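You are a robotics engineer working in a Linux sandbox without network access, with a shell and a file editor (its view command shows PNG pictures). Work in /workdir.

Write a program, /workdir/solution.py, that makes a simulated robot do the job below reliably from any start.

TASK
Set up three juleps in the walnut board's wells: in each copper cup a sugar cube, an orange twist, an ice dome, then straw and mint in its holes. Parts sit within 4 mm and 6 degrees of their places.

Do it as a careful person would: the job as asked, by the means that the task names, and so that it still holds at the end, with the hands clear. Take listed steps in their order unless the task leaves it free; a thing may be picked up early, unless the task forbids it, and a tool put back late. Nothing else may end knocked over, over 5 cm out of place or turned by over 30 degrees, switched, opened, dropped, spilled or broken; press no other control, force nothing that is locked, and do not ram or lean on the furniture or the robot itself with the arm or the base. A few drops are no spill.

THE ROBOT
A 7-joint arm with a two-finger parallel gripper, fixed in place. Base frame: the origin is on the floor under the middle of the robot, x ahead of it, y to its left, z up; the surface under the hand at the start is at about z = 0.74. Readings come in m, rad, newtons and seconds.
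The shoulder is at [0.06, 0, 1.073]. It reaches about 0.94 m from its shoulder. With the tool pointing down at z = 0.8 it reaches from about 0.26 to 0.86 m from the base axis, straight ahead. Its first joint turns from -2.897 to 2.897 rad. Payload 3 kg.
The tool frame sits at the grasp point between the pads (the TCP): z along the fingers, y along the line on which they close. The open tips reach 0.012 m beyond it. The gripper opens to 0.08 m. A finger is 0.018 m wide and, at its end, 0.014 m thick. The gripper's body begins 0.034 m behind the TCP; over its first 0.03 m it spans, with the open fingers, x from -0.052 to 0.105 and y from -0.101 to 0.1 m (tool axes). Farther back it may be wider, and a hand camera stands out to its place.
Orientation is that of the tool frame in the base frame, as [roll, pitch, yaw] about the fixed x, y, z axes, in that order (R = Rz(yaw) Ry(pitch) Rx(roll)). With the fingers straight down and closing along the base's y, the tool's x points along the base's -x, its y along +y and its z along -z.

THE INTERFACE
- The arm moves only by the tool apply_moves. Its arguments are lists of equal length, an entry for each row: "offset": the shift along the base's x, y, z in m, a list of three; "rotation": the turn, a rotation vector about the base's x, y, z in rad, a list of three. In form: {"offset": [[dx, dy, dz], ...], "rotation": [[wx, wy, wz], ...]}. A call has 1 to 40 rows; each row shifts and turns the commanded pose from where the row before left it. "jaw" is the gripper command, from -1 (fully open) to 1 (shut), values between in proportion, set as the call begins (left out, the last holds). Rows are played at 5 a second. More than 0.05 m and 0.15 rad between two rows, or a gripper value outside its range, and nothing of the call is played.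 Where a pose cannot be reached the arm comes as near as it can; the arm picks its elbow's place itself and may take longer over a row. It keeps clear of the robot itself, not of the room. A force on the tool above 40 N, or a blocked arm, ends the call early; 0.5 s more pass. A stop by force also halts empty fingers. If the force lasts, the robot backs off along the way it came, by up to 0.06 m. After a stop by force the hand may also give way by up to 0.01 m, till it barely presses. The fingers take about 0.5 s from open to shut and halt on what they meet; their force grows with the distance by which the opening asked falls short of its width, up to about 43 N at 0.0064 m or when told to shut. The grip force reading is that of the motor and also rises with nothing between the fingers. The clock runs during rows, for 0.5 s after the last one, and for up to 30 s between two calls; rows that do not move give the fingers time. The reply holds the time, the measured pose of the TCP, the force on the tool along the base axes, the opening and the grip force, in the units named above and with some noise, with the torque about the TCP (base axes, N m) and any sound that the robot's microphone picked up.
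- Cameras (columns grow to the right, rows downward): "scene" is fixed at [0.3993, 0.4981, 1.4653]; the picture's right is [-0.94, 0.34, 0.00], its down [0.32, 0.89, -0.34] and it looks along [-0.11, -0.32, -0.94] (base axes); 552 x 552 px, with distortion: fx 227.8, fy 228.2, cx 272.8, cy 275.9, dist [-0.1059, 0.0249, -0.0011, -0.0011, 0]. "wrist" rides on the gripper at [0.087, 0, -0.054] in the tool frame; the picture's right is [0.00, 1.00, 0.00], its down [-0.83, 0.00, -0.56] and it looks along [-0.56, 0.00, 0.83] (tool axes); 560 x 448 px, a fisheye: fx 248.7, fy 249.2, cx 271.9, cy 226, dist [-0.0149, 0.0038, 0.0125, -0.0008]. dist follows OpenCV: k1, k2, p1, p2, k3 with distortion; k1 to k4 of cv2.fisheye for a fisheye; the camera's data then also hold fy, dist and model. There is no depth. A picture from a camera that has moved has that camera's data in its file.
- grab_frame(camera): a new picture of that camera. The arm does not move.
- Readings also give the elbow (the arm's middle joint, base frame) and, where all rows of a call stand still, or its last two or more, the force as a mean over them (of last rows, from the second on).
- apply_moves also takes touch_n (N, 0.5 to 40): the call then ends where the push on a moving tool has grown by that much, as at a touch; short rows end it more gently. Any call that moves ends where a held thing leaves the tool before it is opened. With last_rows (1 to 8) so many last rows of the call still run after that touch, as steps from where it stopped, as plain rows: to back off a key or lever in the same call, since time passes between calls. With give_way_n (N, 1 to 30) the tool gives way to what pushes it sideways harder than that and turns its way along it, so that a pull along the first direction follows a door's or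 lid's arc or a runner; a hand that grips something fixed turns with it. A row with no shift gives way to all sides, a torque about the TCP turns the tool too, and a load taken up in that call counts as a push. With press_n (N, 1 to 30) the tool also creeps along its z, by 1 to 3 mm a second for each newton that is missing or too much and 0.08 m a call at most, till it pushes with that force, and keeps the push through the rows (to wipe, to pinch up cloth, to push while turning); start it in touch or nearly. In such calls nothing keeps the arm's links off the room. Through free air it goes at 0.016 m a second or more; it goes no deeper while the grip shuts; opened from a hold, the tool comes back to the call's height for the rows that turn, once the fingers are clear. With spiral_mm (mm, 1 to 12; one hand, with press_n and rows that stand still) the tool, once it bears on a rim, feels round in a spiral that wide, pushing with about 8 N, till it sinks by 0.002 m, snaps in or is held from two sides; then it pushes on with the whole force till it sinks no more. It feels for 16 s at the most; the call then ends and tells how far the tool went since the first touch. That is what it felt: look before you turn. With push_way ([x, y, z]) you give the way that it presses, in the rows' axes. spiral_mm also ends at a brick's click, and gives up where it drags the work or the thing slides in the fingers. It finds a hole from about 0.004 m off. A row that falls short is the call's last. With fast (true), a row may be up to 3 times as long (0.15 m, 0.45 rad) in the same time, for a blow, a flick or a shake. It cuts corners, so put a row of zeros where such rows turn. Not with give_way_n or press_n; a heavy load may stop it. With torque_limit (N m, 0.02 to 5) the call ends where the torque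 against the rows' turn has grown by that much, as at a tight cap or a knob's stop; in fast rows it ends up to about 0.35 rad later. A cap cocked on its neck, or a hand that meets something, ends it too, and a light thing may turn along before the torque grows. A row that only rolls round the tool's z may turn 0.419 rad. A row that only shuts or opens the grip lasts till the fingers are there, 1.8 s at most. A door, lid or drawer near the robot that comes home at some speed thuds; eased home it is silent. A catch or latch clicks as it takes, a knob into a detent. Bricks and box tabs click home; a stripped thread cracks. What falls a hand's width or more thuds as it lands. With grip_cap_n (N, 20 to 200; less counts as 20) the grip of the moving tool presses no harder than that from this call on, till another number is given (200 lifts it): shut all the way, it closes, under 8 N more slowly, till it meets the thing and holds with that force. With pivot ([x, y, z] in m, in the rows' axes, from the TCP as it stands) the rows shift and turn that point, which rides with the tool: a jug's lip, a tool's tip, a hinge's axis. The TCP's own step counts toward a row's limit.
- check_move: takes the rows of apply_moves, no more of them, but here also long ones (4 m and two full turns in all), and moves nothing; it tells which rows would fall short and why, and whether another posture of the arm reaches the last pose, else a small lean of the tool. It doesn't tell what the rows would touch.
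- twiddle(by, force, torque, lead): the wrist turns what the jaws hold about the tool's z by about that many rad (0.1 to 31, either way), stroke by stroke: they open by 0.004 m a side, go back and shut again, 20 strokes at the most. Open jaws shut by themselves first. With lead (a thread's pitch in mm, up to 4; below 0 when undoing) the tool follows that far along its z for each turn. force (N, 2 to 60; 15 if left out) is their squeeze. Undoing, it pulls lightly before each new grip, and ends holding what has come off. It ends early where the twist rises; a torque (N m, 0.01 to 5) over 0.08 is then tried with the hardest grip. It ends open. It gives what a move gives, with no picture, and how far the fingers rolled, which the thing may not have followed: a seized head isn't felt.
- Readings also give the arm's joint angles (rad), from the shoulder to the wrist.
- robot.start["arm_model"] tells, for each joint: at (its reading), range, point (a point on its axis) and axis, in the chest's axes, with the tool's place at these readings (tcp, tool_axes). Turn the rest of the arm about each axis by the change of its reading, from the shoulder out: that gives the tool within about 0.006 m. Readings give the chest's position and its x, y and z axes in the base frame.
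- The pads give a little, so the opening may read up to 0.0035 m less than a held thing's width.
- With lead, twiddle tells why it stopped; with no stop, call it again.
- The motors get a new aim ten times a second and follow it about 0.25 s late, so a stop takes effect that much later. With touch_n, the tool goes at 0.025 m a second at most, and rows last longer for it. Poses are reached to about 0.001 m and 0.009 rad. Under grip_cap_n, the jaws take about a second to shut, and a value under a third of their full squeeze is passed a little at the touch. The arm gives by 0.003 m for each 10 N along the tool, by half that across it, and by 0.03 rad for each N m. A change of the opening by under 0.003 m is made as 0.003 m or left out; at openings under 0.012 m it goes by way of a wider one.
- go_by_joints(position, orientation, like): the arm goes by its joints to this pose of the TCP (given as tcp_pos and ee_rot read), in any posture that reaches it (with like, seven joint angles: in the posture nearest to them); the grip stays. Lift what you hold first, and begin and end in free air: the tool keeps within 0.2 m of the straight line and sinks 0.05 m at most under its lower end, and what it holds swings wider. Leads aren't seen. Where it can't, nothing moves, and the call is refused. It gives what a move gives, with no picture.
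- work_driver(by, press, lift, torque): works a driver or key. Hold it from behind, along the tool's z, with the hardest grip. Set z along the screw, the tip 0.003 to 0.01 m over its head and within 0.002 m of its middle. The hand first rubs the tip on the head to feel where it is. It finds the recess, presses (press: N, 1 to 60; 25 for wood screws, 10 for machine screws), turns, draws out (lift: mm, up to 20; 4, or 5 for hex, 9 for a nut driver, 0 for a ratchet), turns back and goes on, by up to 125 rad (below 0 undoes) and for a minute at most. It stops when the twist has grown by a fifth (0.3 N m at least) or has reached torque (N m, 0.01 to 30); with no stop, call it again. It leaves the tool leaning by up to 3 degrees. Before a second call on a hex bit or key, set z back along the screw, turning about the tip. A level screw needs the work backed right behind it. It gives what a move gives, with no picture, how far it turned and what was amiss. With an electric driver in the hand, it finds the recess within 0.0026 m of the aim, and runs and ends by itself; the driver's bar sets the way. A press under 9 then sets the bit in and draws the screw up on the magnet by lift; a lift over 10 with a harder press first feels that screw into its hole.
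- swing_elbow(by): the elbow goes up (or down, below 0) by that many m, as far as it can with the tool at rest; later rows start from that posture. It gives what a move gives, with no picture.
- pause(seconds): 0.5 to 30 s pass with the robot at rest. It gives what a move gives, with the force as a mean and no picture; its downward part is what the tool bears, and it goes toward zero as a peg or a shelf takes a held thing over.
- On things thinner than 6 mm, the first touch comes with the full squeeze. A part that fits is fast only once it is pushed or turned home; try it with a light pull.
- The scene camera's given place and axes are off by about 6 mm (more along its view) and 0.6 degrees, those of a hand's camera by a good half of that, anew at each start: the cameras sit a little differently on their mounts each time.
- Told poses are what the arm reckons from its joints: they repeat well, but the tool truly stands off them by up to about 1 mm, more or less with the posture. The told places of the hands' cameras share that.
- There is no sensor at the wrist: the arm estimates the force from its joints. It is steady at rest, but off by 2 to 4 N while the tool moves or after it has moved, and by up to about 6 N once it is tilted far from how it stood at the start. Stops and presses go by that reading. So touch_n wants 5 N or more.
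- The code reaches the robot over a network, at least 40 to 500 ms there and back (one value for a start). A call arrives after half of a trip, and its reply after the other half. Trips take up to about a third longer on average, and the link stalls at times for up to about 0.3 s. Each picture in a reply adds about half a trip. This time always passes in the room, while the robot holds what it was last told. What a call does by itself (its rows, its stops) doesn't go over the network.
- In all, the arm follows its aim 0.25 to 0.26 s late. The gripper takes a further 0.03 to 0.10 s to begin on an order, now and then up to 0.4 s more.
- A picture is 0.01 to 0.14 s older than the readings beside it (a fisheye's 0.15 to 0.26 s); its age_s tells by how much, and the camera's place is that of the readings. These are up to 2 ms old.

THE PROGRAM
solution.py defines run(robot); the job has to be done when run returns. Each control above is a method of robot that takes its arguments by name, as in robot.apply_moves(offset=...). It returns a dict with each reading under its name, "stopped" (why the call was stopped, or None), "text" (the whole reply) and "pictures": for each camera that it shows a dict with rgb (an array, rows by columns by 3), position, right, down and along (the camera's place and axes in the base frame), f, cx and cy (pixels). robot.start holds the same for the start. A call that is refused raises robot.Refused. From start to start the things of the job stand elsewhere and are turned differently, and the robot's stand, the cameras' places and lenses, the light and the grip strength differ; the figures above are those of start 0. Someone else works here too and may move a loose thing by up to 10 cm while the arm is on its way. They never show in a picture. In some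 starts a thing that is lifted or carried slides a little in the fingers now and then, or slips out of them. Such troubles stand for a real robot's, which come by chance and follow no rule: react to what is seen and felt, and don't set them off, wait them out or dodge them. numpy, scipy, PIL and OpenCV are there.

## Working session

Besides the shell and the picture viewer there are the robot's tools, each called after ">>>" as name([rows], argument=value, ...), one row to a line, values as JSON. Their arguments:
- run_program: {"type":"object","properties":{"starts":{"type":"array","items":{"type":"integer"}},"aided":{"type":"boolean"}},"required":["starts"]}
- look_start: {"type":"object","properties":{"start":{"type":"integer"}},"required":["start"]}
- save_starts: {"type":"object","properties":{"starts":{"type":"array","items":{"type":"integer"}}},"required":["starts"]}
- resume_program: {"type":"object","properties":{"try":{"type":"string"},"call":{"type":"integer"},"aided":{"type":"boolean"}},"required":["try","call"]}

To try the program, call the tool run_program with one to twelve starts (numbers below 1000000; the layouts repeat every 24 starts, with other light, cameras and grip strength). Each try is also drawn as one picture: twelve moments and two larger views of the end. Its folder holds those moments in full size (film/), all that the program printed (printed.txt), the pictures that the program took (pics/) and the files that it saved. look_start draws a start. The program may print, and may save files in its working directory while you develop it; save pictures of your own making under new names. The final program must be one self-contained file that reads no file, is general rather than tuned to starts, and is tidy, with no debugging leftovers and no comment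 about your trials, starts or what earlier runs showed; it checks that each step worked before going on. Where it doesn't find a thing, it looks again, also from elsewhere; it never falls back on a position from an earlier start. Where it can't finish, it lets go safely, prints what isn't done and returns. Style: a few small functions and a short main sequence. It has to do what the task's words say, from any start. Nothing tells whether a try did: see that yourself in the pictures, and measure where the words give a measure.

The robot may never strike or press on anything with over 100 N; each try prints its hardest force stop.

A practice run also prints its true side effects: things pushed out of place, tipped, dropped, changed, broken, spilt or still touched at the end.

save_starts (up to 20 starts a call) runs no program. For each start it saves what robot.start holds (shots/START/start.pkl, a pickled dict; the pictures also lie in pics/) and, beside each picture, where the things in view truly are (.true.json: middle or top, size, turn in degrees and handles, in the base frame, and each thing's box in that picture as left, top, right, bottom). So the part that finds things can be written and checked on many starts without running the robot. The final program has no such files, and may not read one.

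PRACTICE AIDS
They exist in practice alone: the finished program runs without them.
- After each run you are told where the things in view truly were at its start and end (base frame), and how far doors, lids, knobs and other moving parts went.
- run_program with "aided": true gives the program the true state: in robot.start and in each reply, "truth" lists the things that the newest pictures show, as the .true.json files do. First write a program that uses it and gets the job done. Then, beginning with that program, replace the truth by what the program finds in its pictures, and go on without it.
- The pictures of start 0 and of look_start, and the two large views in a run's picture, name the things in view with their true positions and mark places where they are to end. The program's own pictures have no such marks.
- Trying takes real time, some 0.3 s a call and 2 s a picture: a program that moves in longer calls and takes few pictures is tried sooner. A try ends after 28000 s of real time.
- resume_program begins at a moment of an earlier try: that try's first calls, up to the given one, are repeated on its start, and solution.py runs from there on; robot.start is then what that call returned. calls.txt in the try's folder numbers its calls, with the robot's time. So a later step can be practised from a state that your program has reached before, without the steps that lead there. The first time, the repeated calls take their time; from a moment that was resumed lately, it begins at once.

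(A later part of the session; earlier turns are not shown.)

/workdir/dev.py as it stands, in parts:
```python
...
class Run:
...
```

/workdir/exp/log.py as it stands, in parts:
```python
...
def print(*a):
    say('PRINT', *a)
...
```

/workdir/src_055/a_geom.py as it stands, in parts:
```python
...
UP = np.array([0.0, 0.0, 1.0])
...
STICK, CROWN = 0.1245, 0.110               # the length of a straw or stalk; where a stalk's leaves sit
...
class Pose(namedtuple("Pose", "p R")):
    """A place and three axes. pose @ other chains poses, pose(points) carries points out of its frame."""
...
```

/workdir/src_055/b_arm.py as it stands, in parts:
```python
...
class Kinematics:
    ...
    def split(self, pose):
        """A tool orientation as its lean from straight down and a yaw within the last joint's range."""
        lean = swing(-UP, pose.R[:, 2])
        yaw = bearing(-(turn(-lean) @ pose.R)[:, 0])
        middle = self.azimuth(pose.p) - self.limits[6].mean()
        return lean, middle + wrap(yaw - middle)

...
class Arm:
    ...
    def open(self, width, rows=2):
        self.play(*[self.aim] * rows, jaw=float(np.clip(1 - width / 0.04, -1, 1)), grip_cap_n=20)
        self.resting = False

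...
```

View /workdir/v/a.png

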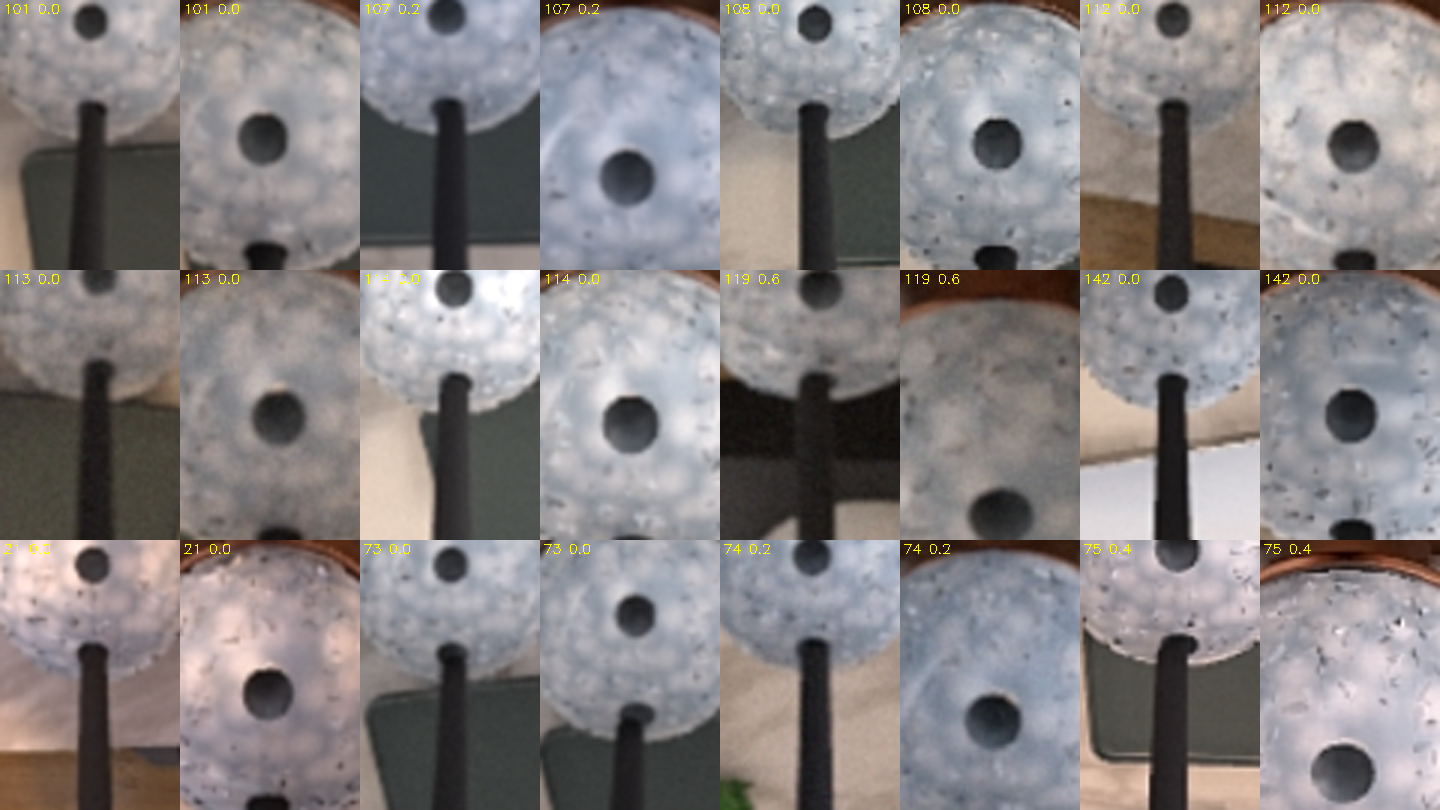

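```bash
cd /workdir && cat > t153.py <<'E'
from dev import *
import re
rows=[]
for d in sorted(glob.glob('/workdir/runs/05[3-6]_start*')):
    if not os.path.exists(d+'/log.pkl'): continue
    n=os.path.basename(d); r=Run(n); C=r.L['calls']
    lines=[l for l in open(d+'/log.txt') if l.split() and l.split()[0].isdigit()]
    for i,c in enumerate(C[:-6]):
        if '/grip' in c['tag'] and '/grip' not in C[i-1]['tag'] and 'stand_up' not in c['tag'] and c['tcp_pos'] and 0.036<C[i-1]['grip_width']<0.043:
            j=i
            while '/grip' in C[j]['tag']: j+=1
            f=[f for f in r.F if i<=f['call']<=j and f['load']]
            cs=[x for x in C[i:j] if x['tcp_pos']]
            R=Rotation.from_euler('xyz',c['ee_rot']).as_matrix()
            if f: h=Pose(*f[0]['held'])(CROWN*UP)*1e3; ax=Pose(*f[0]['held']).R[:,2]
            else: h=ax=np.full(3,np.nan)
            lift=(max(x['tcp_pos'][2] for x in cs)-C[i-1]['tcp_pos'][2])*1e3
            after=[x for x in C[j:j+3] if x['tcp_pos']]
            rows.append((h[2] if f else 99,n,i,h[0],C[i-1]['tcp_pos'][2],np.degrees(np.arccos(-R[2,2])),abs(ax[1]),cs[-1]['grip_width']*1e3,cs[-1]['finger_force'],lift,after[-1]['grip_width']*1e3,after[-1]['finger_force']))
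for r in sorted(rows):
    if r[0]>5.5 or abs(r[3])>3 : print('depth %.1f %s %d aside %.1f z %.3f lean %.0f axial %.1f | w %.1f f %.1f lift %.1f -> w %.1f f %.1f'%r)
print(len(rows))
E
python3 t153.py
```

```text
depth 99.0 053_start101 246 aside nan z 0.757 lean 40 axial nan | w 29.9 f 14.6 lift 0.2 -> w 29.9 f 14.7
depth 99.0 053_start101 282 aside nan z 0.932 lean 6 axial nan | w 29.9 f 13.1 lift 0.1 -> w 29.9 f 12.9
depth 99.0 053_start101 309 aside nan z 0.932 lean 3 axial nan | w 29.9 f 13.8 lift 0.0 -> w 29.9 f 13.4
depth 99.0 053_start101 339 aside nan z 0.933 lean 1 axial nan | w 29.8 f 14.2 lift 0.1 -> w 29.8 f 13.7
depth 99.0 053_start101 374 aside nan z 0.932 lean 8 axial nan | w 29.8 f 11.9 lift 0.1 -> w 29.8 f 12.4
depth 99.0 053_start101 404 aside nan z 0.933 lean 5 axial nan | w 29.8 f 12.3 lift -0.1 -> w 29.8 f 12.4
depth 99.0 053_start101 437 aside nan z 0.932 lean 3 axial nan | w 29.8 f 14.8 lift 0.0 -> w 29.8 f 14.7
depth 99.0 053_start101 466 aside nan z 0.933 lean 1 axial nan | w 29.8 f 12.4 lift 0.1 -> w 29.8 f 12.6
depth 99.0 053_start101 498 aside nan z 0.933 lean 3 axial nan | w 29.8 f 11.6 lift 0.1 -> w 29.8 f 12.4
depth 99.0 053_start101 528 aside nan z 0.932 lean 4 axial nan | w 29.6 f 12.7 lift 0.1 -> w 29.6 f 12.2
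depth 99.0 053_start101 558 aside nan z 0.932 lean 5 axial nan | w 29.8 f 11.7 lift 0.5 -> w 29.8 f 12.2
depth 99.0 053_start101 587 aside nan z 0.933 lean 2 axial nan | w 29.6 f 13.1 lift 0.1 -> w 29.6 f 13.3
depth 99.0 053_start101 616 aside nan z 0.933 lean 3 axial nan | w 29.8 f 11.6 lift 0.2 -> w 29.8 f 12.2
depth 99.0 053_start101 643 aside nan z 0.932 lean 3 axial nan | w 29.6 f 12.2 lift -0.1 -> w 29.6 f 11.8
depth 99.0 053_start101 676 aside nan z 0.932 lean 3 axial nan | w 29.8 f 11.8 lift -0.2 -> w 29.8 f 11.5
depth 99.0 053_start101 704 aside nan z 0.931 lean 1 axial nan | w 29.6 f 12.1 lift 0.1 -> w 29.6 f 12.2
depth 99.0 053_start101 738 aside nan z 0.933 lean 3 axial nan | w 29.6 f 11.8 lift -0.1 -> w 29.6 f 11.7
depth 99.0 053_start102 313 aside nan z 0.759 lean 40 axial nan | w 29.7 f 17.8 lift -0.2 -> w 29.7 f 17.8
depth 99.0 053_start102 351 aside nan z 0.933 lean 4 axial nan | w 29.9 f 17.9 lift 0.1 -> w 29.9 f 17.5
depth 99.0 053_start102 384 aside nan z 0.932 lean 7 axial nan | w 29.9 f 18.2 lift 0.1 -> w 29.7 f 19.8
depth 99.0 053_start102 421 aside nan z 0.931 lean 6 axial nan | w 30.1 f 18.8 lift 0.0 -> w 30.1 f 19.4
depth 99.0 053_start102 447 aside nan z 0.932 lean 2 axial nan | w 30.1 f 16.9 lift 0.1 -> w 30.1 f 19.4
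depth 99.0 053_start102 475 aside nan z 0.932 lean 1 axial nan | w 30.1 f 18.4 lift 0.3 -> w 30.1 f 18.0
depth 99.0 053_start102 507 aside nan z 0.933 lean 3 axial nan | w 29.9 f 17.6 lift 0.1 -> w 29.9 f 17.9
depth 99.0 053_start102 534 aside nan z 0.933 lean 2 axial nan | w 29.7 f 17.7 lift 0.3 -> w 29.7 f 18.0
depth 99.0 053_start102 564 aside nan z 0.932 lean 6 axial nan | w 29.9 f 18.0 lift 0.2 -> w 29.9 f 18.1
depth 99.0 053_start102 597 aside nan z 0.931 lean 7 axial nan | w 28.6 f 16.5 lift 0.0 -> w 28.6 f 16.2
depth 99.0 053_start102 629 aside nan z 0.932 lean 5 axial nan | w 29.9 f 17.8 lift 0.2 -> w 29.9 f 17.2
depth 99.0 053_start102 658 aside nan z 0.931 lean 8 axial nan | w 29.7 f 17.7 lift 0.2 -> w 29.7 f 17.4
depth 99.0 053_start102 685 aside nan z 0.932 lean 3 axial nan | w 29.9 f 17.1 lift 0.0 -> w 39.1 f 0.1
depth 99.0 053_start102 707 aside nan z 0.932 lean 5 axial nan | w 29.9 f 17.4 lift 0.0 -> w 29.9 f 16.9
depth 99.0 053_start102 738 aside nan z 0.933 lean 2 axial nan | w 29.7 f 18.4 lift 0.1 -> w 29.7 f 18.6
depth 99.0 053_start109 312 aside nan z 0.859 lean 3 axial nan | w 29.8 f 12.2 lift 0.2 -> w 29.8 f 11.7
depth 99.0 053_start109 346 aside nan z 0.931 lean 7 axial nan | w 29.2 f 10.8 lift 0.1 -> w 29.2 f 11.0
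depth 99.0 053_start109 372 aside nan z 0.930 lean 6 axial nan | w 30.0 f 14.3 lift 0.2 -> w 30.0 f 14.0
depth 99.0 053_start109 400 aside nan z 0.932 lean 4 axial nan | w 30.0 f 13.9 lift 0.2 -> w 30.0 f 14.6
depth 99.0 053_start109 430 aside nan z 0.931 lean 3 axial nan | w 29.8 f 14.7 lift 0.2 -> w 29.8 f 14.4
depth 99.0 053_start109 458 aside nan z 0.932 lean 1 axial nan | w 30.0 f 13.7 lift 0.5 -> w 30.0 f 13.7
depth 99.0 053_start109 487 aside nan z 0.931 lean 2 axial nan | w 29.8 f 15.7 lift 0.3 -> w 29.8 f 15.6
depth 99.0 053_start109 517 aside nan z 0.932 lean 3 axial nan | w 30.0 f 13.9 lift 0.1 -> w 30.0 f 14.1
depth 99.0 053_start109 548 aside nan z 0.932 lean 2 axial nan | w 30.0 f 15.5 lift -0.2 -> w 30.0 f 14.7
depth 99.0 053_start109 580 aside nan z 0.932 lean 8 axial nan | w 29.8 f 15.2 lift -0.1 -> w 29.8 f 15.9
depth 99.0 053_start109 605 aside nan z 0.932 lean 5 axial nan | w 30.0 f 14.0 lift -0.2 -> w 29.8 f 13.5
depth 99.0 053_start109 633 aside nan z 0.932 lean 3 axial nan | w 30.0 f 14.5 lift 0.1 -> w 30.0 f 14.0
depth 99.0 053_start109 664 aside nan z 0.932 lean 4 axial nan | w 30.0 f 14.8 lift -0.1 -> w 30.0 f 14.9
depth 99.0 053_start109 696 aside nan z 0.931 lean 6 axial nan | w 29.8 f 14.2 lift 0.2 -> w 29.8 f 14.9
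depth 99.0 053_start109 728 aside nan z 0.931 lean 5 axial nan | w 29.8 f 14.1 lift 0.3 -> w 29.8 f 14.0
depth 99.0 053_start110 255 aside nan z 0.758 lean 40 axial nan | w 30.0 f 13.8 lift 0.2 -> w 30.0 f 13.6
depth 99.0 053_start110 294 aside nan z 0.932 lean 7 axial nan | w 29.6 f 13.5 lift 0.6 -> w 29.6 f 13.2
depth 99.0 053_start110 327 aside nan z 0.933 lean 3 axial nan | w 29.8 f 13.5 lift 0.1 -> w 29.8 f 12.7
depth 99.0 053_start110 362 aside nan z 0.932 lean 1 axial nan | w 29.8 f 12.9 lift 0.2 -> w 29.8 f 12.7
depth 99.0 053_start110 394 aside nan z 0.932 lean 2 axial nan | w 29.6 f 13.1 lift 0.2 -> w 29.6 f 13.3
depth 99.0 053_start110 426 aside nan z 0.932 lean 3 axial nan | w 29.6 f 13.0 lift 0.1 -> w 29.5 f 13.5
depth 99.0 053_start110 463 aside nan z 0.932 lean 2 axial nan | w 29.8 f 13.4 lift 0.1 -> w 29.8 f 13.0
depth 99.0 053_start110 495 aside nan z 0.932 lean 2 axial nan | w 29.4 f 13.6 lift 0.0 -> w 29.4 f 13.1
depth 99.0 053_start110 526 aside nan z 0.932 lean 2 axial nan | w 29.6 f 12.8 lift 0.2 -> w 29.6 f 12.5
depth 99.0 053_start110 556 aside nan z 0.932 lean 2 axial nan | w 29.4 f 14.8 lift 0.1 -> w 29.4 f 14.7
depth 99.0 053_start110 589 aside nan z 0.932 lean 6 axial nan | w 29.4 f 15.1 lift 0.0 -> w 29.4 f 15.2
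depth 99.0 053_start110 618 aside nan z 0.932 lean 3 axial nan | w 29.6 f 13.0 lift 0.2 -> w 29.6 f 13.0
depth 99.0 053_start110 652 aside nan z 0.933 lean 4 axial nan | w 29.6 f 12.6 lift 0.2 -> w 29.5 f 13.0
depth 99.0 053_start110 682 aside nan z 0.933 lean 4 axial nan | w 29.5 f 13.7 lift 0.1 -> w 29.5 f 13.6
depth 99.0 053_start110 717 aside nan z 0.932 lean 2 axial nan | w 29.6 f 13.5 lift 0.2 -> w 29.6 f 13.3
depth 99.0 053_start111 264 aside nan z 0.758 lean 31 axial nan | w 29.1 f 16.4 lift 0.0 -> w 29.1 f 16.0
depth 99.0 053_start111 303 aside nan z 0.932 lean 3 axial nan | w 28.8 f 16.4 lift 0.1 -> w 28.8 f 15.9
depth 99.0 053_start111 336 aside nan z 0.933 lean 2 axial nan | w 28.8 f 17.3 lift -0.2 -> w 28.8 f 16.5
depth 99.0 053_start111 368 aside nan z 0.932 lean 3 axial nan | w 28.5 f 16.3 lift 0.2 -> w 28.5 f 16.6
depth 99.0 053_start111 401 aside nan z 0.932 lean 4 axial nan | w 28.8 f 16.5 lift 0.2 -> w 28.8 f 15.6
depth 99.0 053_start111 430 aside nan z 0.933 lean 2 axial nan | w 28.5 f 13.8 lift 0.1 -> w 28.5 f 13.9
depth 99.0 053_start111 464 aside nan z 0.933 lean 4 axial nan | w 28.5 f 14.0 lift 0.0 -> w 28.5 f 13.7
depth 99.0 053_start111 491 aside nan z 0.931 lean 1 axial nan | w 28.8 f 14.9 lift 0.0 -> w 28.8 f 14.8
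depth 99.0 053_start111 519 aside nan z 0.931 lean 2 axial nan | w 28.5 f 15.5 lift 0.2 -> w 28.5 f 15.0
depth 99.0 053_start111 550 aside nan z 0.932 lean 3 axial nan | w 28.5 f 13.4 lift 0.1 -> w 28.5 f 13.6
depth 99.0 053_start111 582 aside nan z 0.932 lean 3 axial nan | w 28.2 f 15.0 lift 0.2 -> w 28.2 f 15.7
depth 99.0 053_start111 611 aside nan z 0.933 lean 1 axial nan | w 28.5 f 12.4 lift -0.1 -> w 28.5 f 13.0
depth 99.0 053_start111 645 aside nan z 0.932 lean 2 axial nan | w 28.2 f 13.5 lift -0.1 -> w 28.2 f 13.6
depth 99.0 053_start111 673 aside nan z 0.932 lean 4 axial nan | w 28.2 f 13.0 lift 0.2 -> w 28.2 f 12.6
depth 99.0 053_start111 703 aside nan z 0.931 lean 4 axial nan | w 28.2 f 12.5 lift 0.0 -> w 28.2 f 13.2
depth 99.0 053_start111 736 aside nan z 0.933 lean 2 axial nan | w 28.2 f 12.1 lift 0.1 -> w 28.2 f 12.5
depth 99.0 053_start17 234 aside nan z 0.757 lean 41 axial nan | w 30.3 f 13.7 lift 0.1 -> w 30.3 f 13.9
depth 99.0 053_start17 274 aside nan z 0.932 lean 5 axial nan | w 30.0 f 13.2 lift 0.1 -> w 30.0 f 13.2
depth 99.0 053_start17 308 aside nan z 0.932 lean 2 axial nan | w 30.0 f 13.4 lift 0.9 -> w 30.0 f 13.0
depth 99.0 053_start17 337 aside nan z 0.932 lean 3 axial nan | w 30.0 f 12.9 lift 0.1 -> w 30.0 f 13.4
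depth 99.0 053_start17 367 aside nan z 0.932 lean 2 axial nan | w 30.0 f 12.4 lift 0.0 -> w 30.0 f 12.7
depth 99.0 053_start17 403 aside nan z 0.932 lean 8 axial nan | w 30.0 f 11.6 lift 0.1 -> w 30.0 f 11.8
depth 99.0 053_start17 436 aside nan z 0.931 lean 3 axial nan | w 29.6 f 10.9 lift 0.0 -> w 29.6 f 10.5
depth 99.0 053_start17 466 aside nan z 0.933 lean 3 axial nan | w 29.6 f 13.4 lift 0.2 -> w 29.6 f 13.1
depth 99.0 053_start17 496 aside nan z 0.932 lean 2 axial nan | w 29.6 f 11.4 lift 0.1 -> w 29.6 f 11.7
depth 99.0 053_start17 526 aside nan z 0.932 lean 2 axial nan | w 29.6 f 13.4 lift 0.2 -> w 29.6 f 13.7
depth 99.0 053_start17 557 aside nan z 0.932 lean 7 axial nan | w 29.2 f 11.4 lift 0.1 -> w 29.2 f 11.6
depth 99.0 053_start17 588 aside nan z 0.933 lean 3 axial nan | w 29.2 f 11.2 lift 0.2 -> w 29.2 f 10.8
depth 99.0 053_start17 618 aside nan z 0.933 lean 2 axial nan | w 29.2 f 11.1 lift -0.2 -> w 29.2 f 11.2
depth 99.0 053_start17 645 aside nan z 0.931 lean 2 axial nan | w 29.2 f 11.1 lift 0.3 -> w 29.2 f 11.4
depth 99.0 053_start17 677 aside nan z 0.931 lean 3 axial nan | w 29.2 f 11.6 lift 0.0 -> w 29.2 f 11.9
depth 99.0 053_start17 708 aside nan z 0.932 lean 5 axial nan | w 29.2 f 9.5 lift 0.1 -> w 29.2 f 9.5
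depth 99.0 053_start17 741 aside nan z 0.932 lean 6 axial nan | w 29.2 f 11.5 lift 0.0 -> w 29.2 f 11.5
depth 99.0 053_start18 259 aside nan z 0.758 lean 40 axial nan | w 29.6 f 18.4 lift 0.0 -> w 29.6 f 18.1
depth 99.0 053_start18 298 aside nan z 0.932 lean 8 axial nan | w 29.8 f 17.4 lift -0.1 -> w 29.8 f 17.5
depth 99.0 053_start18 330 aside nan z 0.930 lean 8 axial nan | w 29.8 f 18.7 lift 0.0 -> w 29.8 f 19.0
depth 99.0 053_start18 361 aside nan z 0.932 lean 4 axial nan | w 29.6 f 16.0 lift -0.2 -> w 29.6 f 16.6
depth 99.0 053_start18 397 aside nan z 0.932 lean 8 axial nan | w 29.6 f 17.9 lift 0.1 -> w 29.6 f 17.4
depth 99.0 053_start18 429 aside nan z 0.930 lean 2 axial nan | w 30.0 f 19.3 lift 0.2 -> w 30.0 f 19.0
depth 99.0 053_start18 459 aside nan z 0.931 lean 8 axial nan | w 29.8 f 15.1 lift -0.2 -> w 29.8 f 15.7
depth 99.0 053_start18 491 aside nan z 0.933 lean 3 axial nan | w 29.8 f 18.3 lift -1.1 -> w 29.8 f 18.5
depth 99.0 053_start18 527 aside nan z 0.931 lean 7 axial nan | w 29.3 f 15.9 lift 0.0 -> w 29.3 f 15.4
depth 99.0 053_start18 558 aside nan z 0.932 lean 6 axial nan | w 29.3 f 15.4 lift -0.2 -> w 29.3 f 14.9
depth 99.0 053_start18 591 aside nan z 0.932 lean 2 axial nan | w 29.8 f 15.5 lift 0.2 -> w 29.8 f 14.9
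depth 99.0 053_start18 619 aside nan z 0.932 lean 2 axial nan | w 29.6 f 16.4 lift 0.1 -> w 29.6 f 16.7
depth 99.0 053_start18 648 aside nan z 0.932 lean 7 axial nan | w 29.3 f 14.8 lift -0.1 -> w 29.3 f 14.9
depth 99.0 053_start18 675 aside nan z 0.931 lean 1 axial nan | w 29.6 f 15.9 lift 0.1 -> w 29.6 f 15.5
depth 99.0 053_start18 707 aside nan z 0.933 lean 2 axial nan | w 29.6 f 15.0 lift -0.2 -> w 29.6 f 15.2
depth 99.0 053_start18 735 aside nan z 0.930 lean 7 axial nan | w 29.3 f 12.8 lift 0.0 -> w 29.3 f 12.9
depth 99.0 053_start20 349 aside nan z 0.758 lean 40 axial nan | w 30.0 f 13.6 lift -0.1 -> w 30.0 f 13.9
depth 99.0 053_start20 384 aside nan z 0.931 lean 7 axial nan | w 28.9 f 10.0 lift 0.4 -> w 28.9 f 10.0
depth 99.0 053_start20 415 aside nan z 0.932 lean 4 axial nan | w 30.0 f 14.6 lift 0.1 -> w 30.0 f 14.4
depth 99.0 053_start20 442 aside nan z 0.932 lean 3 axial nan | w 30.0 f 15.7 lift 0.2 -> w 30.0 f 15.3
depth 99.0 053_start20 471 aside nan z 0.932 lean 1 axial nan | w 30.0 f 13.3 lift 0.2 -> w 30.0 f 13.0
depth 99.0 053_start20 498 aside nan z 0.931 lean 2 axial nan | w 30.0 f 13.5 lift 0.2 -> w 30.0 f 13.4
depth 99.0 053_start20 530 aside nan z 0.932 lean 3 axial nan | w 30.0 f 13.4 lift 0.2 -> w 30.0 f 13.1
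depth 99.0 053_start20 557 aside nan z 0.932 lean 3 axial nan | w 30.0 f 14.6 lift 0.0 -> w 30.0 f 13.9
depth 99.0 053_start20 589 aside nan z 0.932 lean 5 axial nan | w 30.0 f 13.3 lift 0.1 -> w 30.0 f 13.1
depth 99.0 053_start20 622 aside nan z 0.932 lean 2 axial nan | w 30.0 f 12.9 lift 0.3 -> w 30.0 f 13.1
depth 99.0 053_start20 649 aside nan z 0.932 lean 3 axial nan | w 30.0 f 13.2 lift 0.0 -> w 30.0 f 13.9
depth 99.0 053_start20 681 aside nan z 0.932 lean 2 axial nan | w 30.0 f 14.2 lift 0.1 -> w 30.0 f 13.8
depth 99.0 053_start20 715 aside nan z 0.931 lean 6 axial nan | w 30.0 f 13.4 lift -0.1 -> w 30.0 f 13.4
depth 99.0 053_start21 232 aside nan z 0.758 lean 40 axial nan | w 28.4 f 15.0 lift -0.3 -> w 28.4 f 15.0
depth 99.0 053_start21 265 aside nan z 0.931 lean 7 axial nan | w 28.4 f 15.0 lift 0.0 -> w 28.4 f 15.4
depth 99.0 053_start21 293 aside nan z 0.933 lean 4 axial nan | w 28.1 f 15.2 lift -0.3 -> w 28.1 f 15.2
depth 99.0 053_start21 321 aside nan z 0.933 lean 4 axial nan | w 28.4 f 13.8 lift 0.1 -> w 28.4 f 13.2
depth 99.0 053_start21 353 aside nan z 0.933 lean 3 axial nan | w 28.1 f 15.0 lift 0.1 -> w 28.1 f 14.5
depth 99.0 053_start21 381 aside nan z 0.933 lean 4 axial nan | w 28.4 f 13.2 lift -0.2 -> w 28.4 f 12.8
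depth 99.0 053_start21 415 aside nan z 0.933 lean 4 axial nan | w 28.4 f 12.2 lift -0.2 -> w 28.4 f 13.0
depth 99.0 053_start21 447 aside nan z 0.932 lean 5 axial nan | w 28.1 f 14.5 lift -0.4 -> w 28.1 f 14.4
depth 99.0 053_start21 480 aside nan z 0.931 lean 7 axial nan | w 28.1 f 10.2 lift 0.2 -> w 28.1 f 10.7
depth 99.0 053_start21 509 aside nan z 0.933 lean 2 axial nan | w 28.4 f 12.7 lift 0.1 -> w 28.4 f 12.7
depth 99.0 053_start21 536 aside nan z 0.932 lean 2 axial nan | w 28.4 f 12.1 lift 0.2 -> w 28.4 f 12.7
depth 99.0 053_start21 564 aside nan z 0.932 lean 1 axial nan | w 28.4 f 12.0 lift 0.2 -> w 28.4 f 12.3
depth 99.0 053_start21 595 aside nan z 0.933 lean 3 axial nan | w 28.4 f 14.0 lift -0.1 -> w 28.4 f 13.9
depth 99.0 053_start21 624 aside nan z 0.932 lean 4 axial nan | w 28.4 f 15.5 lift 0.2 -> w 28.4 f 14.9
depth 99.0 053_start21 657 aside nan z 0.933 lean 3 axial nan | w 28.4 f 13.4 lift 0.1 -> w 28.4 f 13.3
depth 99.0 053_start21 686 aside nan z 0.932 lean 2 axial nan | w 28.4 f 14.9 lift 0.2 -> w 28.4 f 14.9
depth 99.0 053_start21 713 aside nan z 0.933 lean 2 axial nan | w 28.4 f 13.9 lift -0.1 -> w 28.4 f 13.3
depth 99.0 053_start3 250 aside nan z 0.757 lean 40 axial nan | w 30.0 f 14.2 lift 0.4 -> w 30.0 f 13.7
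depth 99.0 053_start3 298 aside nan z 0.932 lean 8 axial nan | w 29.7 f 14.2 lift -0.3 -> w 29.7 f 14.2
depth 99.0 053_start3 334 aside nan z 0.932 lean 3 axial nan | w 30.0 f 13.1 lift -0.1 -> w 30.0 f 13.3
< truncated lines 145-201 >
...an z 0.757 lean 47 axial nan | w 29.5 f 17.2 lift 0.1 -> w 29.5 f 17.0
depth 99.0 054_start113 164 aside nan z 0.757 lean 48 axial nan | w 29.6 f 16.8 lift 0.2 -> w 29.6 f 16.9
depth 99.0 054_start113 212 aside nan z 0.758 lean 48 axial nan | w 29.9 f 15.9 lift -0.3 -> w 29.9 f 15.5
depth 99.0 054_start113 262 aside nan z 0.757 lean 47 axial nan | w 29.9 f 16.4 lift -0.3 -> w 29.9 f 15.6
depth 99.0 054_start114 160 aside nan z 0.758 lean 47 axial nan | w 29.7 f 14.5 lift 0.1 -> w 29.7 f 14.9
depth 99.0 054_start114 208 aside nan z 0.758 lean 47 axial nan | w 29.7 f 14.4 lift 0.2 -> w 29.7 f 14.3
depth 99.0 054_start114 255 aside nan z 0.757 lean 48 axial nan | w 30.0 f 14.6 lift 0.1 -> w 30.0 f 14.4
depth 99.0 054_start21 248 aside nan z 0.755 lean 11 axial nan | w 28.1 f 15.5 lift 0.2 -> w 28.1 f 14.9
depth 99.0 054_start73 167 aside nan z 0.755 lean 3 axial nan | w 27.3 f 13.6 lift 0.1 -> w 27.3 f 13.1
depth 99.0 054_start73 210 aside nan z 0.756 lean 2 axial nan | w 30.1 f 15.1 lift -0.3 -> w 39.2 f 0.1
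depth 99.0 054_start74 152 aside nan z 0.764 lean 7 axial nan | w 25.9 f 17.7 lift 0.2 -> w 25.8 f 16.9
depth 99.0 054_start74 188 aside nan z 0.758 lean 40 axial nan | w 29.8 f 17.0 lift 0.1 -> w 29.8 f 17.2
depth 99.0 054_start74 239 aside nan z 0.758 lean 47 axial nan | w 29.8 f 17.3 lift 0.1 -> w 29.8 f 17.7
depth 99.0 054_start75 178 aside nan z 0.758 lean 47 axial nan | w 30.2 f 12.8 lift -0.2 -> w 30.2 f 12.6
depth 99.0 054_start75 234 aside nan z 0.758 lean 48 axial nan | w 30.2 f 13.0 lift 0.0 -> w 30.2 f 12.8
depth 99.0 055_start101 258 aside nan z 0.758 lean 47 axial nan | w 29.9 f 14.3 lift 0.1 -> w 29.9 f 14.4
depth 99.0 055_start101 860 aside nan z 0.765 lean 21 axial nan | w 26.9 f 13.9 lift 0.0 -> w 26.9 f 12.7
depth 99.0 055_start101 893 aside nan z 0.762 lean 12 axial nan | w 26.2 f 13.6 lift 0.2 -> w 26.2 f 13.6
depth 99.0 055_start101 922 aside nan z 0.758 lean 40 axial nan | w 29.9 f 12.6 lift 0.2 -> w 29.9 f 13.1
depth 99.0 055_start101 991 aside nan z 0.758 lean 40 axial nan | w 29.9 f 12.7 lift 0.0 -> w 29.9 f 12.5
depth 99.0 055_start101 1069 aside nan z 0.758 lean 40 axial nan | w 29.9 f 12.8 lift 0.2 -> w 29.9 f 12.5
depth 99.0 055_start107 408 aside nan z 0.757 lean 47 axial nan | w 29.6 f 16.9 lift 0.1 -> w 29.6 f 17.0
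depth 99.0 055_start107 508 aside nan z 0.759 lean 7 axial nan | w 27.0 f 17.9 lift -0.1 -> w 27.0 f 17.4
depth 99.0 055_start107 993 aside nan z 0.758 lean 48 axial nan | w 29.6 f 17.5 lift 0.1 -> w 29.6 f 17.0
depth 99.0 055_start107 1041 aside nan z 0.758 lean 41 axial nan | w 29.6 f 17.7 lift 0.1 -> w 29.6 f 17.9
depth 99.0 055_start107 1119 aside nan z 0.758 lean 40 axial nan | w 29.6 f 17.4 lift 0.1 -> w 29.6 f 17.2
depth 99.0 055_start108 279 aside nan z 0.758 lean 40 axial nan | w 29.4 f 17.3 lift 0.7 -> w 29.4 f 17.5
depth 99.0 055_start108 424 aside nan z 0.758 lean 48 axial nan | w 29.4 f 17.2 lift 0.1 -> w 29.4 f 17.2
depth 99.0 055_start108 530 aside nan z 0.758 lean 40 axial nan | w 29.4 f 17.1 lift 0.1 -> w 29.4 f 16.9
depth 99.0 055_start108 1077 aside nan z 0.758 lean 41 axial nan | w 29.4 f 17.5 lift -0.1 -> w 29.4 f 17.4
depth 99.0 055_start108 1118 aside nan z 0.759 lean 11 axial nan | w 20.7 f 0.1 lift -0.1 -> w 49.8 f 0.1
depth 99.0 055_start108 1159 aside nan z 0.758 lean 40 axial nan | w 29.7 f 16.5 lift -0.1 -> w 29.7 f 16.8
depth 99.0 055_start108 1200 aside nan z 0.758 lean 7 axial nan | w 24.9 f 17.5 lift 0.2 -> w 24.9 f 17.3
depth 99.0 055_start108 1229 aside nan z 0.760 lean 40 axial nan | w 29.4 f 12.9 lift 0.2 -> w 29.4 f 13.5
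depth 99.0 055_start108 1337 aside nan z 0.758 lean 41 axial nan | w 29.7 f 16.6 lift -0.3 -> w 29.7 f 15.9
depth 99.0 055_start108 1408 aside nan z 0.766 lean 16 axial nan | w 23.7 f 12.9 lift 3.5 -> w 23.4 f 11.5
depth 99.0 055_start108 1438 aside nan z 0.759 lean 40 axial nan | w 29.4 f 13.6 lift 0.2 -> w 29.4 f 14.5
depth 99.0 055_start112 449 aside nan z 0.757 lean 29 axial nan | w 29.3 f 18.1 lift 0.1 -> w 29.3 f 17.6
depth 99.0 055_start112 488 aside nan z 0.759 lean 47 axial nan | w 29.7 f 18.0 lift 0.0 -> w 29.7 f 18.0
depth 99.0 055_start112 924 aside nan z 0.764 lean 12 axial nan | w 26.5 f 14.6 lift 0.1 -> w 26.5 f 15.0
depth 99.0 055_start112 958 aside nan z 0.758 lean 40 axial nan | w 29.7 f 16.7 lift 0.2 -> w 29.7 f 16.9
depth 99.0 055_start112 1034 aside nan z 0.758 lean 40 axial nan | w 29.5 f 17.4 lift 0.1 -> w 29.5 f 17.2
depth 99.0 055_start112 1132 aside nan z 0.764 lean 21 axial nan | w 26.7 f 15.5 lift 0.0 -> w 26.7 f 15.2
depth 99.0 055_start112 1162 aside nan z 0.764 lean 22 axial nan | w 26.7 f 15.6 lift 0.1 -> w 26.7 f 15.1
depth 99.0 055_start112 1195 aside nan z 0.759 lean 40 axial nan | w 29.7 f 16.4 lift -0.1 -> w 29.7 f 16.3
depth 99.0 055_start113 345 aside nan z 0.757 lean 48 axial nan | w 29.9 f 14.4 lift 0.1 -> w 29.9 f 14.4
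depth 99.0 055_start113 557 aside nan z 0.758 lean 48 axial nan | w 29.6 f 16.8 lift 0.2 -> w 29.6 f 15.6
depth 99.0 055_start113 980 aside nan z 0.757 lean 48 axial nan | w 29.9 f 16.0 lift 0.1 -> w 29.9 f 16.0
depth 99.0 055_start113 1030 aside nan z 0.757 lean 47 axial nan | w 29.9 f 15.1 lift 0.1 -> w 29.9 f 14.7
depth 99.0 055_start113 1068 aside nan z 0.765 lean 16 axial nan | w 26.8 f 14.9 lift 0.2 -> w 26.8 f 15.1
depth 99.0 055_start113 1100 aside nan z 0.757 lean 48 axial nan | w 29.9 f 15.1 lift 0.3 -> w 29.9 f 14.3
depth 99.0 055_start113 1235 aside nan z 0.759 lean 40 axial nan | w 29.6 f 15.2 lift -0.2 -> w 29.6 f 14.5
depth 99.0 055_start113 1374 aside nan z 0.759 lean 43 axial nan | w 29.4 f 16.3 lift 0.2 -> w 29.4 f 15.9
depth 99.0 055_start113 1408 aside nan z 0.758 lean 40 axial nan | w 29.6 f 15.8 lift 0.2 -> w 29.6 f 15.6
depth 99.0 055_start114 309 aside nan z 0.757 lean 48 axial nan | w 30.0 f 14.4 lift 0.1 -> w 30.0 f 14.8
depth 99.0 055_start114 419 aside nan z 0.759 lean 48 axial nan | w 29.7 f 15.0 lift 0.1 -> w 29.7 f 14.6
depth 99.0 055_start114 1011 aside nan z 0.758 lean 47 axial nan | w 29.7 f 14.5 lift -0.1 -> w 29.7 f 15.1
depth 99.0 055_start114 1052 aside nan z 0.758 lean 40 axial nan | w 30.0 f 14.3 lift -0.2 -> w 30.0 f 14.8
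depth 99.0 055_start114 1139 aside nan z 0.761 lean 3 axial nan | w 23.1 f 9.8 lift 0.1 -> w 23.1 f 10.1
depth 99.0 055_start114 1171 aside nan z 0.758 lean 31 axial nan | w 29.7 f 14.2 lift 0.2 -> w 29.7 f 14.6
depth 99.0 055_start114 1257 aside nan z 0.756 lean 2 axial nan | w 22.8 f 7.9 lift 0.0 -> w 22.4 f 7.2
depth 99.0 055_start114 1290 aside nan z 0.758 lean 40 axial nan | w 30.0 f 13.7 lift 0.0 -> w 30.0 f 14.0
depth 99.0 055_start119 273 aside nan z 0.756 lean 12 axial nan | w 27.8 f 10.3 lift 0.2 -> w 27.8 f 10.5
depth 99.0 055_start119 375 aside nan z 0.758 lean 47 axial nan | w 30.1 f 11.6 lift -0.1 -> w 30.1 f 11.6
depth 99.0 055_start119 514 aside nan z 0.757 lean 47 axial nan | w 30.1 f 11.8 lift 0.1 -> w 30.1 f 11.4
depth 99.0 055_start119 684 aside nan z 0.757 lean 47 axial nan | w 30.1 f 11.7 lift 0.2 -> w 30.1 f 12.2
depth 99.0 055_start119 1046 aside nan z 0.758 lean 40 axial nan | w 30.4 f 11.5 lift 0.7 -> w 30.4 f 11.4
depth 99.0 055_start119 1388 aside nan z 0.758 lean 40 axial nan | w 30.4 f 11.8 lift 0.1 -> w 30.4 f 10.8
depth 99.0 055_start119 1519 aside nan z 0.758 lean 40 axial nan | w 30.1 f 11.9 lift 0.1 -> w 30.1 f 11.6
depth 99.0 055_start119 1560 aside nan z 0.759 lean 40 axial nan | w 30.1 f 12.7 lift 0.2 -> w 30.1 f 12.9
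depth 99.0 055_start119 2536 aside nan z 0.760 lean 8 axial nan | w 29.8 f 12.3 lift -0.2 -> w 29.8 f 11.5
depth 99.0 055_start119 2592 aside nan z 0.756 lean 3 axial nan | w 27.5 f 12.2 lift 0.1 -> w 27.5 f 12.8
depth 99.0 055_start119 2626 aside nan z 0.758 lean 40 axial nan | w 30.1 f 11.6 lift 0.0 -> w 30.1 f 11.6
depth 99.0 055_start119 2684 aside nan z 0.762 lean 16 axial nan | w 27.2 f 13.0 lift 0.1 -> w 27.2 f 12.0
depth 99.0 055_start119 2712 aside nan z 0.763 lean 22 axial nan | w 26.9 f 8.8 lift 0.0 -> w 26.9 f 8.6
depth 99.0 055_start119 2744 aside nan z 0.757 lean 41 axial nan | w 30.4 f 11.7 lift 0.0 -> w 30.4 f 11.8
depth 99.0 055_start119 2871 aside nan z 0.754 lean 12 axial nan | w 27.2 f 12.4 lift 0.7 -> w 27.2 f 12.7
depth 99.0 055_start119 2901 aside nan z 0.757 lean 44 axial nan | w 30.4 f 11.1 lift 0.0 -> w 30.4 f 12.0
depth 99.0 055_start119 2960 aside nan z 0.759 lean 46 axial nan | w 30.1 f 12.8 lift 0.1 -> w 30.1 f 13.4
depth 99.0 055_start119 3017 aside nan z 0.758 lean 43 axial nan | w 28.2 f 11.0 lift 0.1 -> w 28.2 f 11.3
depth 99.0 055_start119 3060 aside nan z 0.757 lean 41 axial nan | w 30.1 f 11.4 lift 0.1 -> w 30.1 f 11.5
depth 99.0 055_start119 3161 aside nan z 0.760 lean 8 axial nan | w 29.8 f 11.2 lift 0.1 -> w 29.8 f 12.1
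depth 99.0 055_start142 396 aside nan z 0.758 lean 47 axial nan | w 29.3 f 17.1 lift 0.1 -> w 29.3 f 16.7
depth 99.0 055_start142 466 aside nan z 0.861 lean 48 axial nan | w 27.9 f 16.9 lift 0.1 -> w 27.9 f 17.1
depth 99.0 055_start142 684 aside nan z 0.757 lean 48 axial nan | w 28.8 f 16.7 lift 0.1 -> w 28.8 f 17.0
depth 99.0 055_start142 1165 aside nan z 0.758 lean 48 axial nan | w 28.4 f 15.3 lift 0.1 -> w 28.4 f 15.6
depth 99.0 055_start142 1247 aside nan z 0.759 lean 40 axial nan | w 28.2 f 19.7 lift 0.0 -> w 28.2 f 18.7
depth 99.0 055_start142 1319 aside nan z 0.761 lean 7 axial nan | w 25.7 f 16.3 lift 0.0 -> w 25.1 f 13.9
depth 99.0 055_start142 1351 aside nan z 0.758 lean 40 axial nan | w 27.9 f 13.0 lift 0.1 -> w 27.9 f 12.8
depth 99.0 055_start21 531 aside nan z 0.755 lean 12 axial nan | w 28.1 f 15.4 lift 0.0 -> w 28.1 f 16.2
depth 99.0 055_start21 567 aside nan z 0.756 lean 48 axial nan | w 28.4 f 15.3 lift 0.2 -> w 28.4 f 14.6
depth 99.0 055_start21 1153 aside nan z 0.758 lean 32 axial nan | w 28.4 f 13.0 lift 0.1 -> w 28.4 f 13.1
depth 99.0 055_start21 1196 aside nan z 0.758 lean 40 axial nan | w 28.4 f 14.5 lift 0.1 -> w 28.4 f 14.8
depth 99.0 055_start21 1308 aside nan z 0.758 lean 20 axial nan | w 29.4 f 16.6 lift 0.0 -> w 28.7 f 18.0
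depth 99.0 055_start21 1376 aside nan z 0.755 lean 3 axial nan | w 25.4 f 17.5 lift 0.1 -> w 25.4 f 17.0
depth 99.0 055_start21 1405 aside nan z 0.759 lean 40 axial nan | w 28.1 f 14.6 lift 0.1 -> w 28.1 f 15.0
depth 99.0 055_start73 544 aside nan z 0.757 lean 47 axial nan | w 30.1 f 14.9 lift 0.2 -> w 30.1 f 14.7
depth 99.0 055_start73 1048 aside nan z 0.758 lean 40 axial nan | w 30.1 f 14.5 lift 0.1 -> w 30.1 f 15.3
depth 99.0 055_start73 1095 aside nan z 0.758 lean 40 axial nan | w 30.1 f 14.8 lift 0.1 -> w 30.1 f 14.8
depth 99.0 055_start73 1138 aside nan z 0.756 lean 2 axial nan | w 22.7 f 9.0 lift -0.2 -> w 22.7 f 8.8
depth 99.0 055_start73 1167 aside nan z 0.758 lean 40 axial nan | w 30.1 f 14.5 lift -0.2 -> w 30.1 f 15.2
depth 99.0 055_start73 1215 aside nan z 0.758 lean 31 axial nan | w 30.1 f 14.5 lift 0.1 -> w 30.1 f 14.6
depth 99.0 055_start73 1293 aside nan z 0.757 lean 2 axial nan | w 26.9 f 13.8 lift 0.2 -> w 26.9 f 13.5
depth 99.0 055_start73 1325 aside nan z 0.759 lean 40 axial nan | w 30.1 f 15.0 lift 0.1 -> w 30.1 f 14.4
depth 99.0 055_start74 318 aside nan z 0.764 lean 2 axial nan | w 25.5 f 18.5 lift 0.0 -> w 25.5 f 18.6
depth 99.0 055_start74 354 aside nan z 0.759 lean 40 axial nan | w 29.5 f 18.1 lift 0.1 -> w 29.5 f 18.1
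depth 99.0 055_start74 1026 aside nan z 0.758 lean 47 axial nan | w 29.7 f 17.1 lift 0.1 -> w 29.7 f 16.5
depth 99.0 055_start74 1064 aside nan z 0.757 lean 40 axial nan | w 29.5 f 18.0 lift 0.2 -> w 29.5 f 17.6
depth 99.0 055_start74 1151 aside nan z 0.765 lean 16 axial nan | w 28.4 f 16.0 lift -0.2 -> w 28.4 f 16.4
depth 99.0 055_start74 1182 aside nan z 0.764 lean 29 axial nan | w 29.4 f 18.1 lift 0.1 -> w 29.4 f 18.1
depth 99.0 055_start74 1214 aside nan z 0.758 lean 40 axial nan | w 29.7 f 17.0 lift 0.3 -> w 29.7 f 16.6
depth 99.0 055_start74 1287 aside nan z 0.756 lean 41 axial nan | w 29.8 f 17.2 lift 0.0 -> w 29.8 f 18.1
depth 99.0 055_start75 317 aside nan z 0.757 lean 47 axial nan | w 30.2 f 12.4 lift -0.1 -> w 30.2 f 12.0
depth 99.0 055_start75 1181 aside nan z 0.757 lean 40 axial nan | w 30.2 f 13.0 lift 0.0 -> w 30.2 f 12.3
depth 99.0 055_start75 1227 aside nan z 0.759 lean 40 axial nan | w 30.2 f 12.5 lift 0.3 -> w 30.2 f 12.5
depth 99.0 055_start75 1272 aside nan z 0.762 lean 6 axial nan | w 26.6 f 9.1 lift -0.2 -> w 26.6 f 9.1
depth 99.0 055_start75 1301 aside nan z 0.759 lean 40 axial nan | w 30.2 f 13.0 lift 0.4 -> w 30.2 f 13.5
depth 99.0 056_start108 266 aside nan z 0.770 lean 18 axial nan | w 24.3 f 0.0 lift 1.9 -> w 50.1 f 0.0
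depth 99.0 056_start108 309 aside nan z 0.766 lean 31 axial nan | w 23.1 f 0.1 lift 0.3 -> w 50.1 f 0.1
depth 99.0 056_start108 362 aside nan z 0.758 lean 41 axial nan | w 30.3 f 11.0 lift 0.1 -> w 30.3 f 10.9
depth 99.0 056_start108 413 aside nan z 0.758 lean 40 axial nan | w 30.0 f 11.9 lift 0.1 -> w 30.0 f 11.7
depth 99.0 056_start108 456 aside nan z 0.756 lean 7 axial nan | w 27.9 f 8.5 lift 0.2 -> w 27.9 f 9.2
depth 99.0 056_start108 494 aside nan z 0.758 lean 40 axial nan | w 30.0 f 12.1 lift 0.1 -> w 30.0 f 13.1
depth 99.0 056_start112 312 aside nan z 0.766 lean 11 axial nan | w 27.0 f 8.5 lift -0.1 -> w 27.0 f 9.3
depth 99.0 056_start112 373 aside nan z 0.758 lean 40 axial nan | w 30.0 f 13.2 lift -0.3 -> w 30.0 f 13.1
depth 99.0 056_start112 424 aside nan z 0.758 lean 40 axial nan | w 30.0 f 12.8 lift 0.3 -> w 30.0 f 13.5
depth 99.0 056_start112 477 aside nan z 0.757 lean 40 axial nan | w 30.0 f 13.9 lift 0.1 -> w 30.0 f 14.6
depth 99.0 056_start112 534 aside nan z 0.759 lean 32 axial nan | w 30.0 f 14.9 lift 0.1 -> w 29.7 f 14.7
depth 99.0 056_start112 581 aside nan z 0.757 lean 40 axial nan | w 30.0 f 13.4 lift 0.1 -> w 30.0 f 13.1
depth 99.0 056_start119 332 aside nan z 0.757 lean 7 axial nan | w 30.7 f 7.5 lift 0.0 -> w 30.7 f 7.1
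depth 99.0 056_start119 364 aside nan z 0.758 lean 40 axial nan | w 30.7 f 9.1 lift -0.1 -> w 30.7 f 8.7
depth 99.0 056_start21 261 aside nan z 0.758 lean 29 axial nan | w 29.4 f 11.4 lift 0.0 -> w 29.4 f 11.1
depth 99.0 056_start21 330 aside nan z 0.758 lean 48 axial nan | w 30.0 f 13.1 lift 0.0 -> w 30.0 f 12.6
depth 99.0 056_start21 373 aside nan z 0.757 lean 41 axial nan | w 29.7 f 12.6 lift 0.1 -> w 29.7 f 12.5
depth 99.0 056_start73 283 aside nan z 0.771 lean 7 axial nan | w 23.4 f 0.0 lift 1.7 -> w 50.4 f 0.1
depth 99.0 056_start73 336 aside nan z 0.770 lean 3 axial nan | w 23.8 f 0.0 lift 2.5 -> w 38.8 f 0.0
depth 99.0 056_start73 387 aside nan z 0.757 lean 48 axial nan | w 30.4 f 12.1 lift 0.0 -> w 30.4 f 12.8
depth 99.0 056_start73 436 aside nan z 0.758 lean 47 axial nan | w 30.4 f 12.3 lift 0.1 -> w 30.4 f 11.9
depth 99.0 056_start73 480 aside nan z 0.758 lean 40 axial nan | w 30.4 f 10.9 lift 0.0 -> w 30.4 f 10.9
depth 99.0 056_start75 576 aside nan z 0.771 lean 21 axial nan | w 25.5 f 20.5 lift -0.1 -> w 25.5 f 20.5
depth 99.0 056_start75 615 aside nan z 0.759 lean 40 axial nan | w 30.8 f 8.4 lift 0.0 -> w 30.8 f 8.8
341
```

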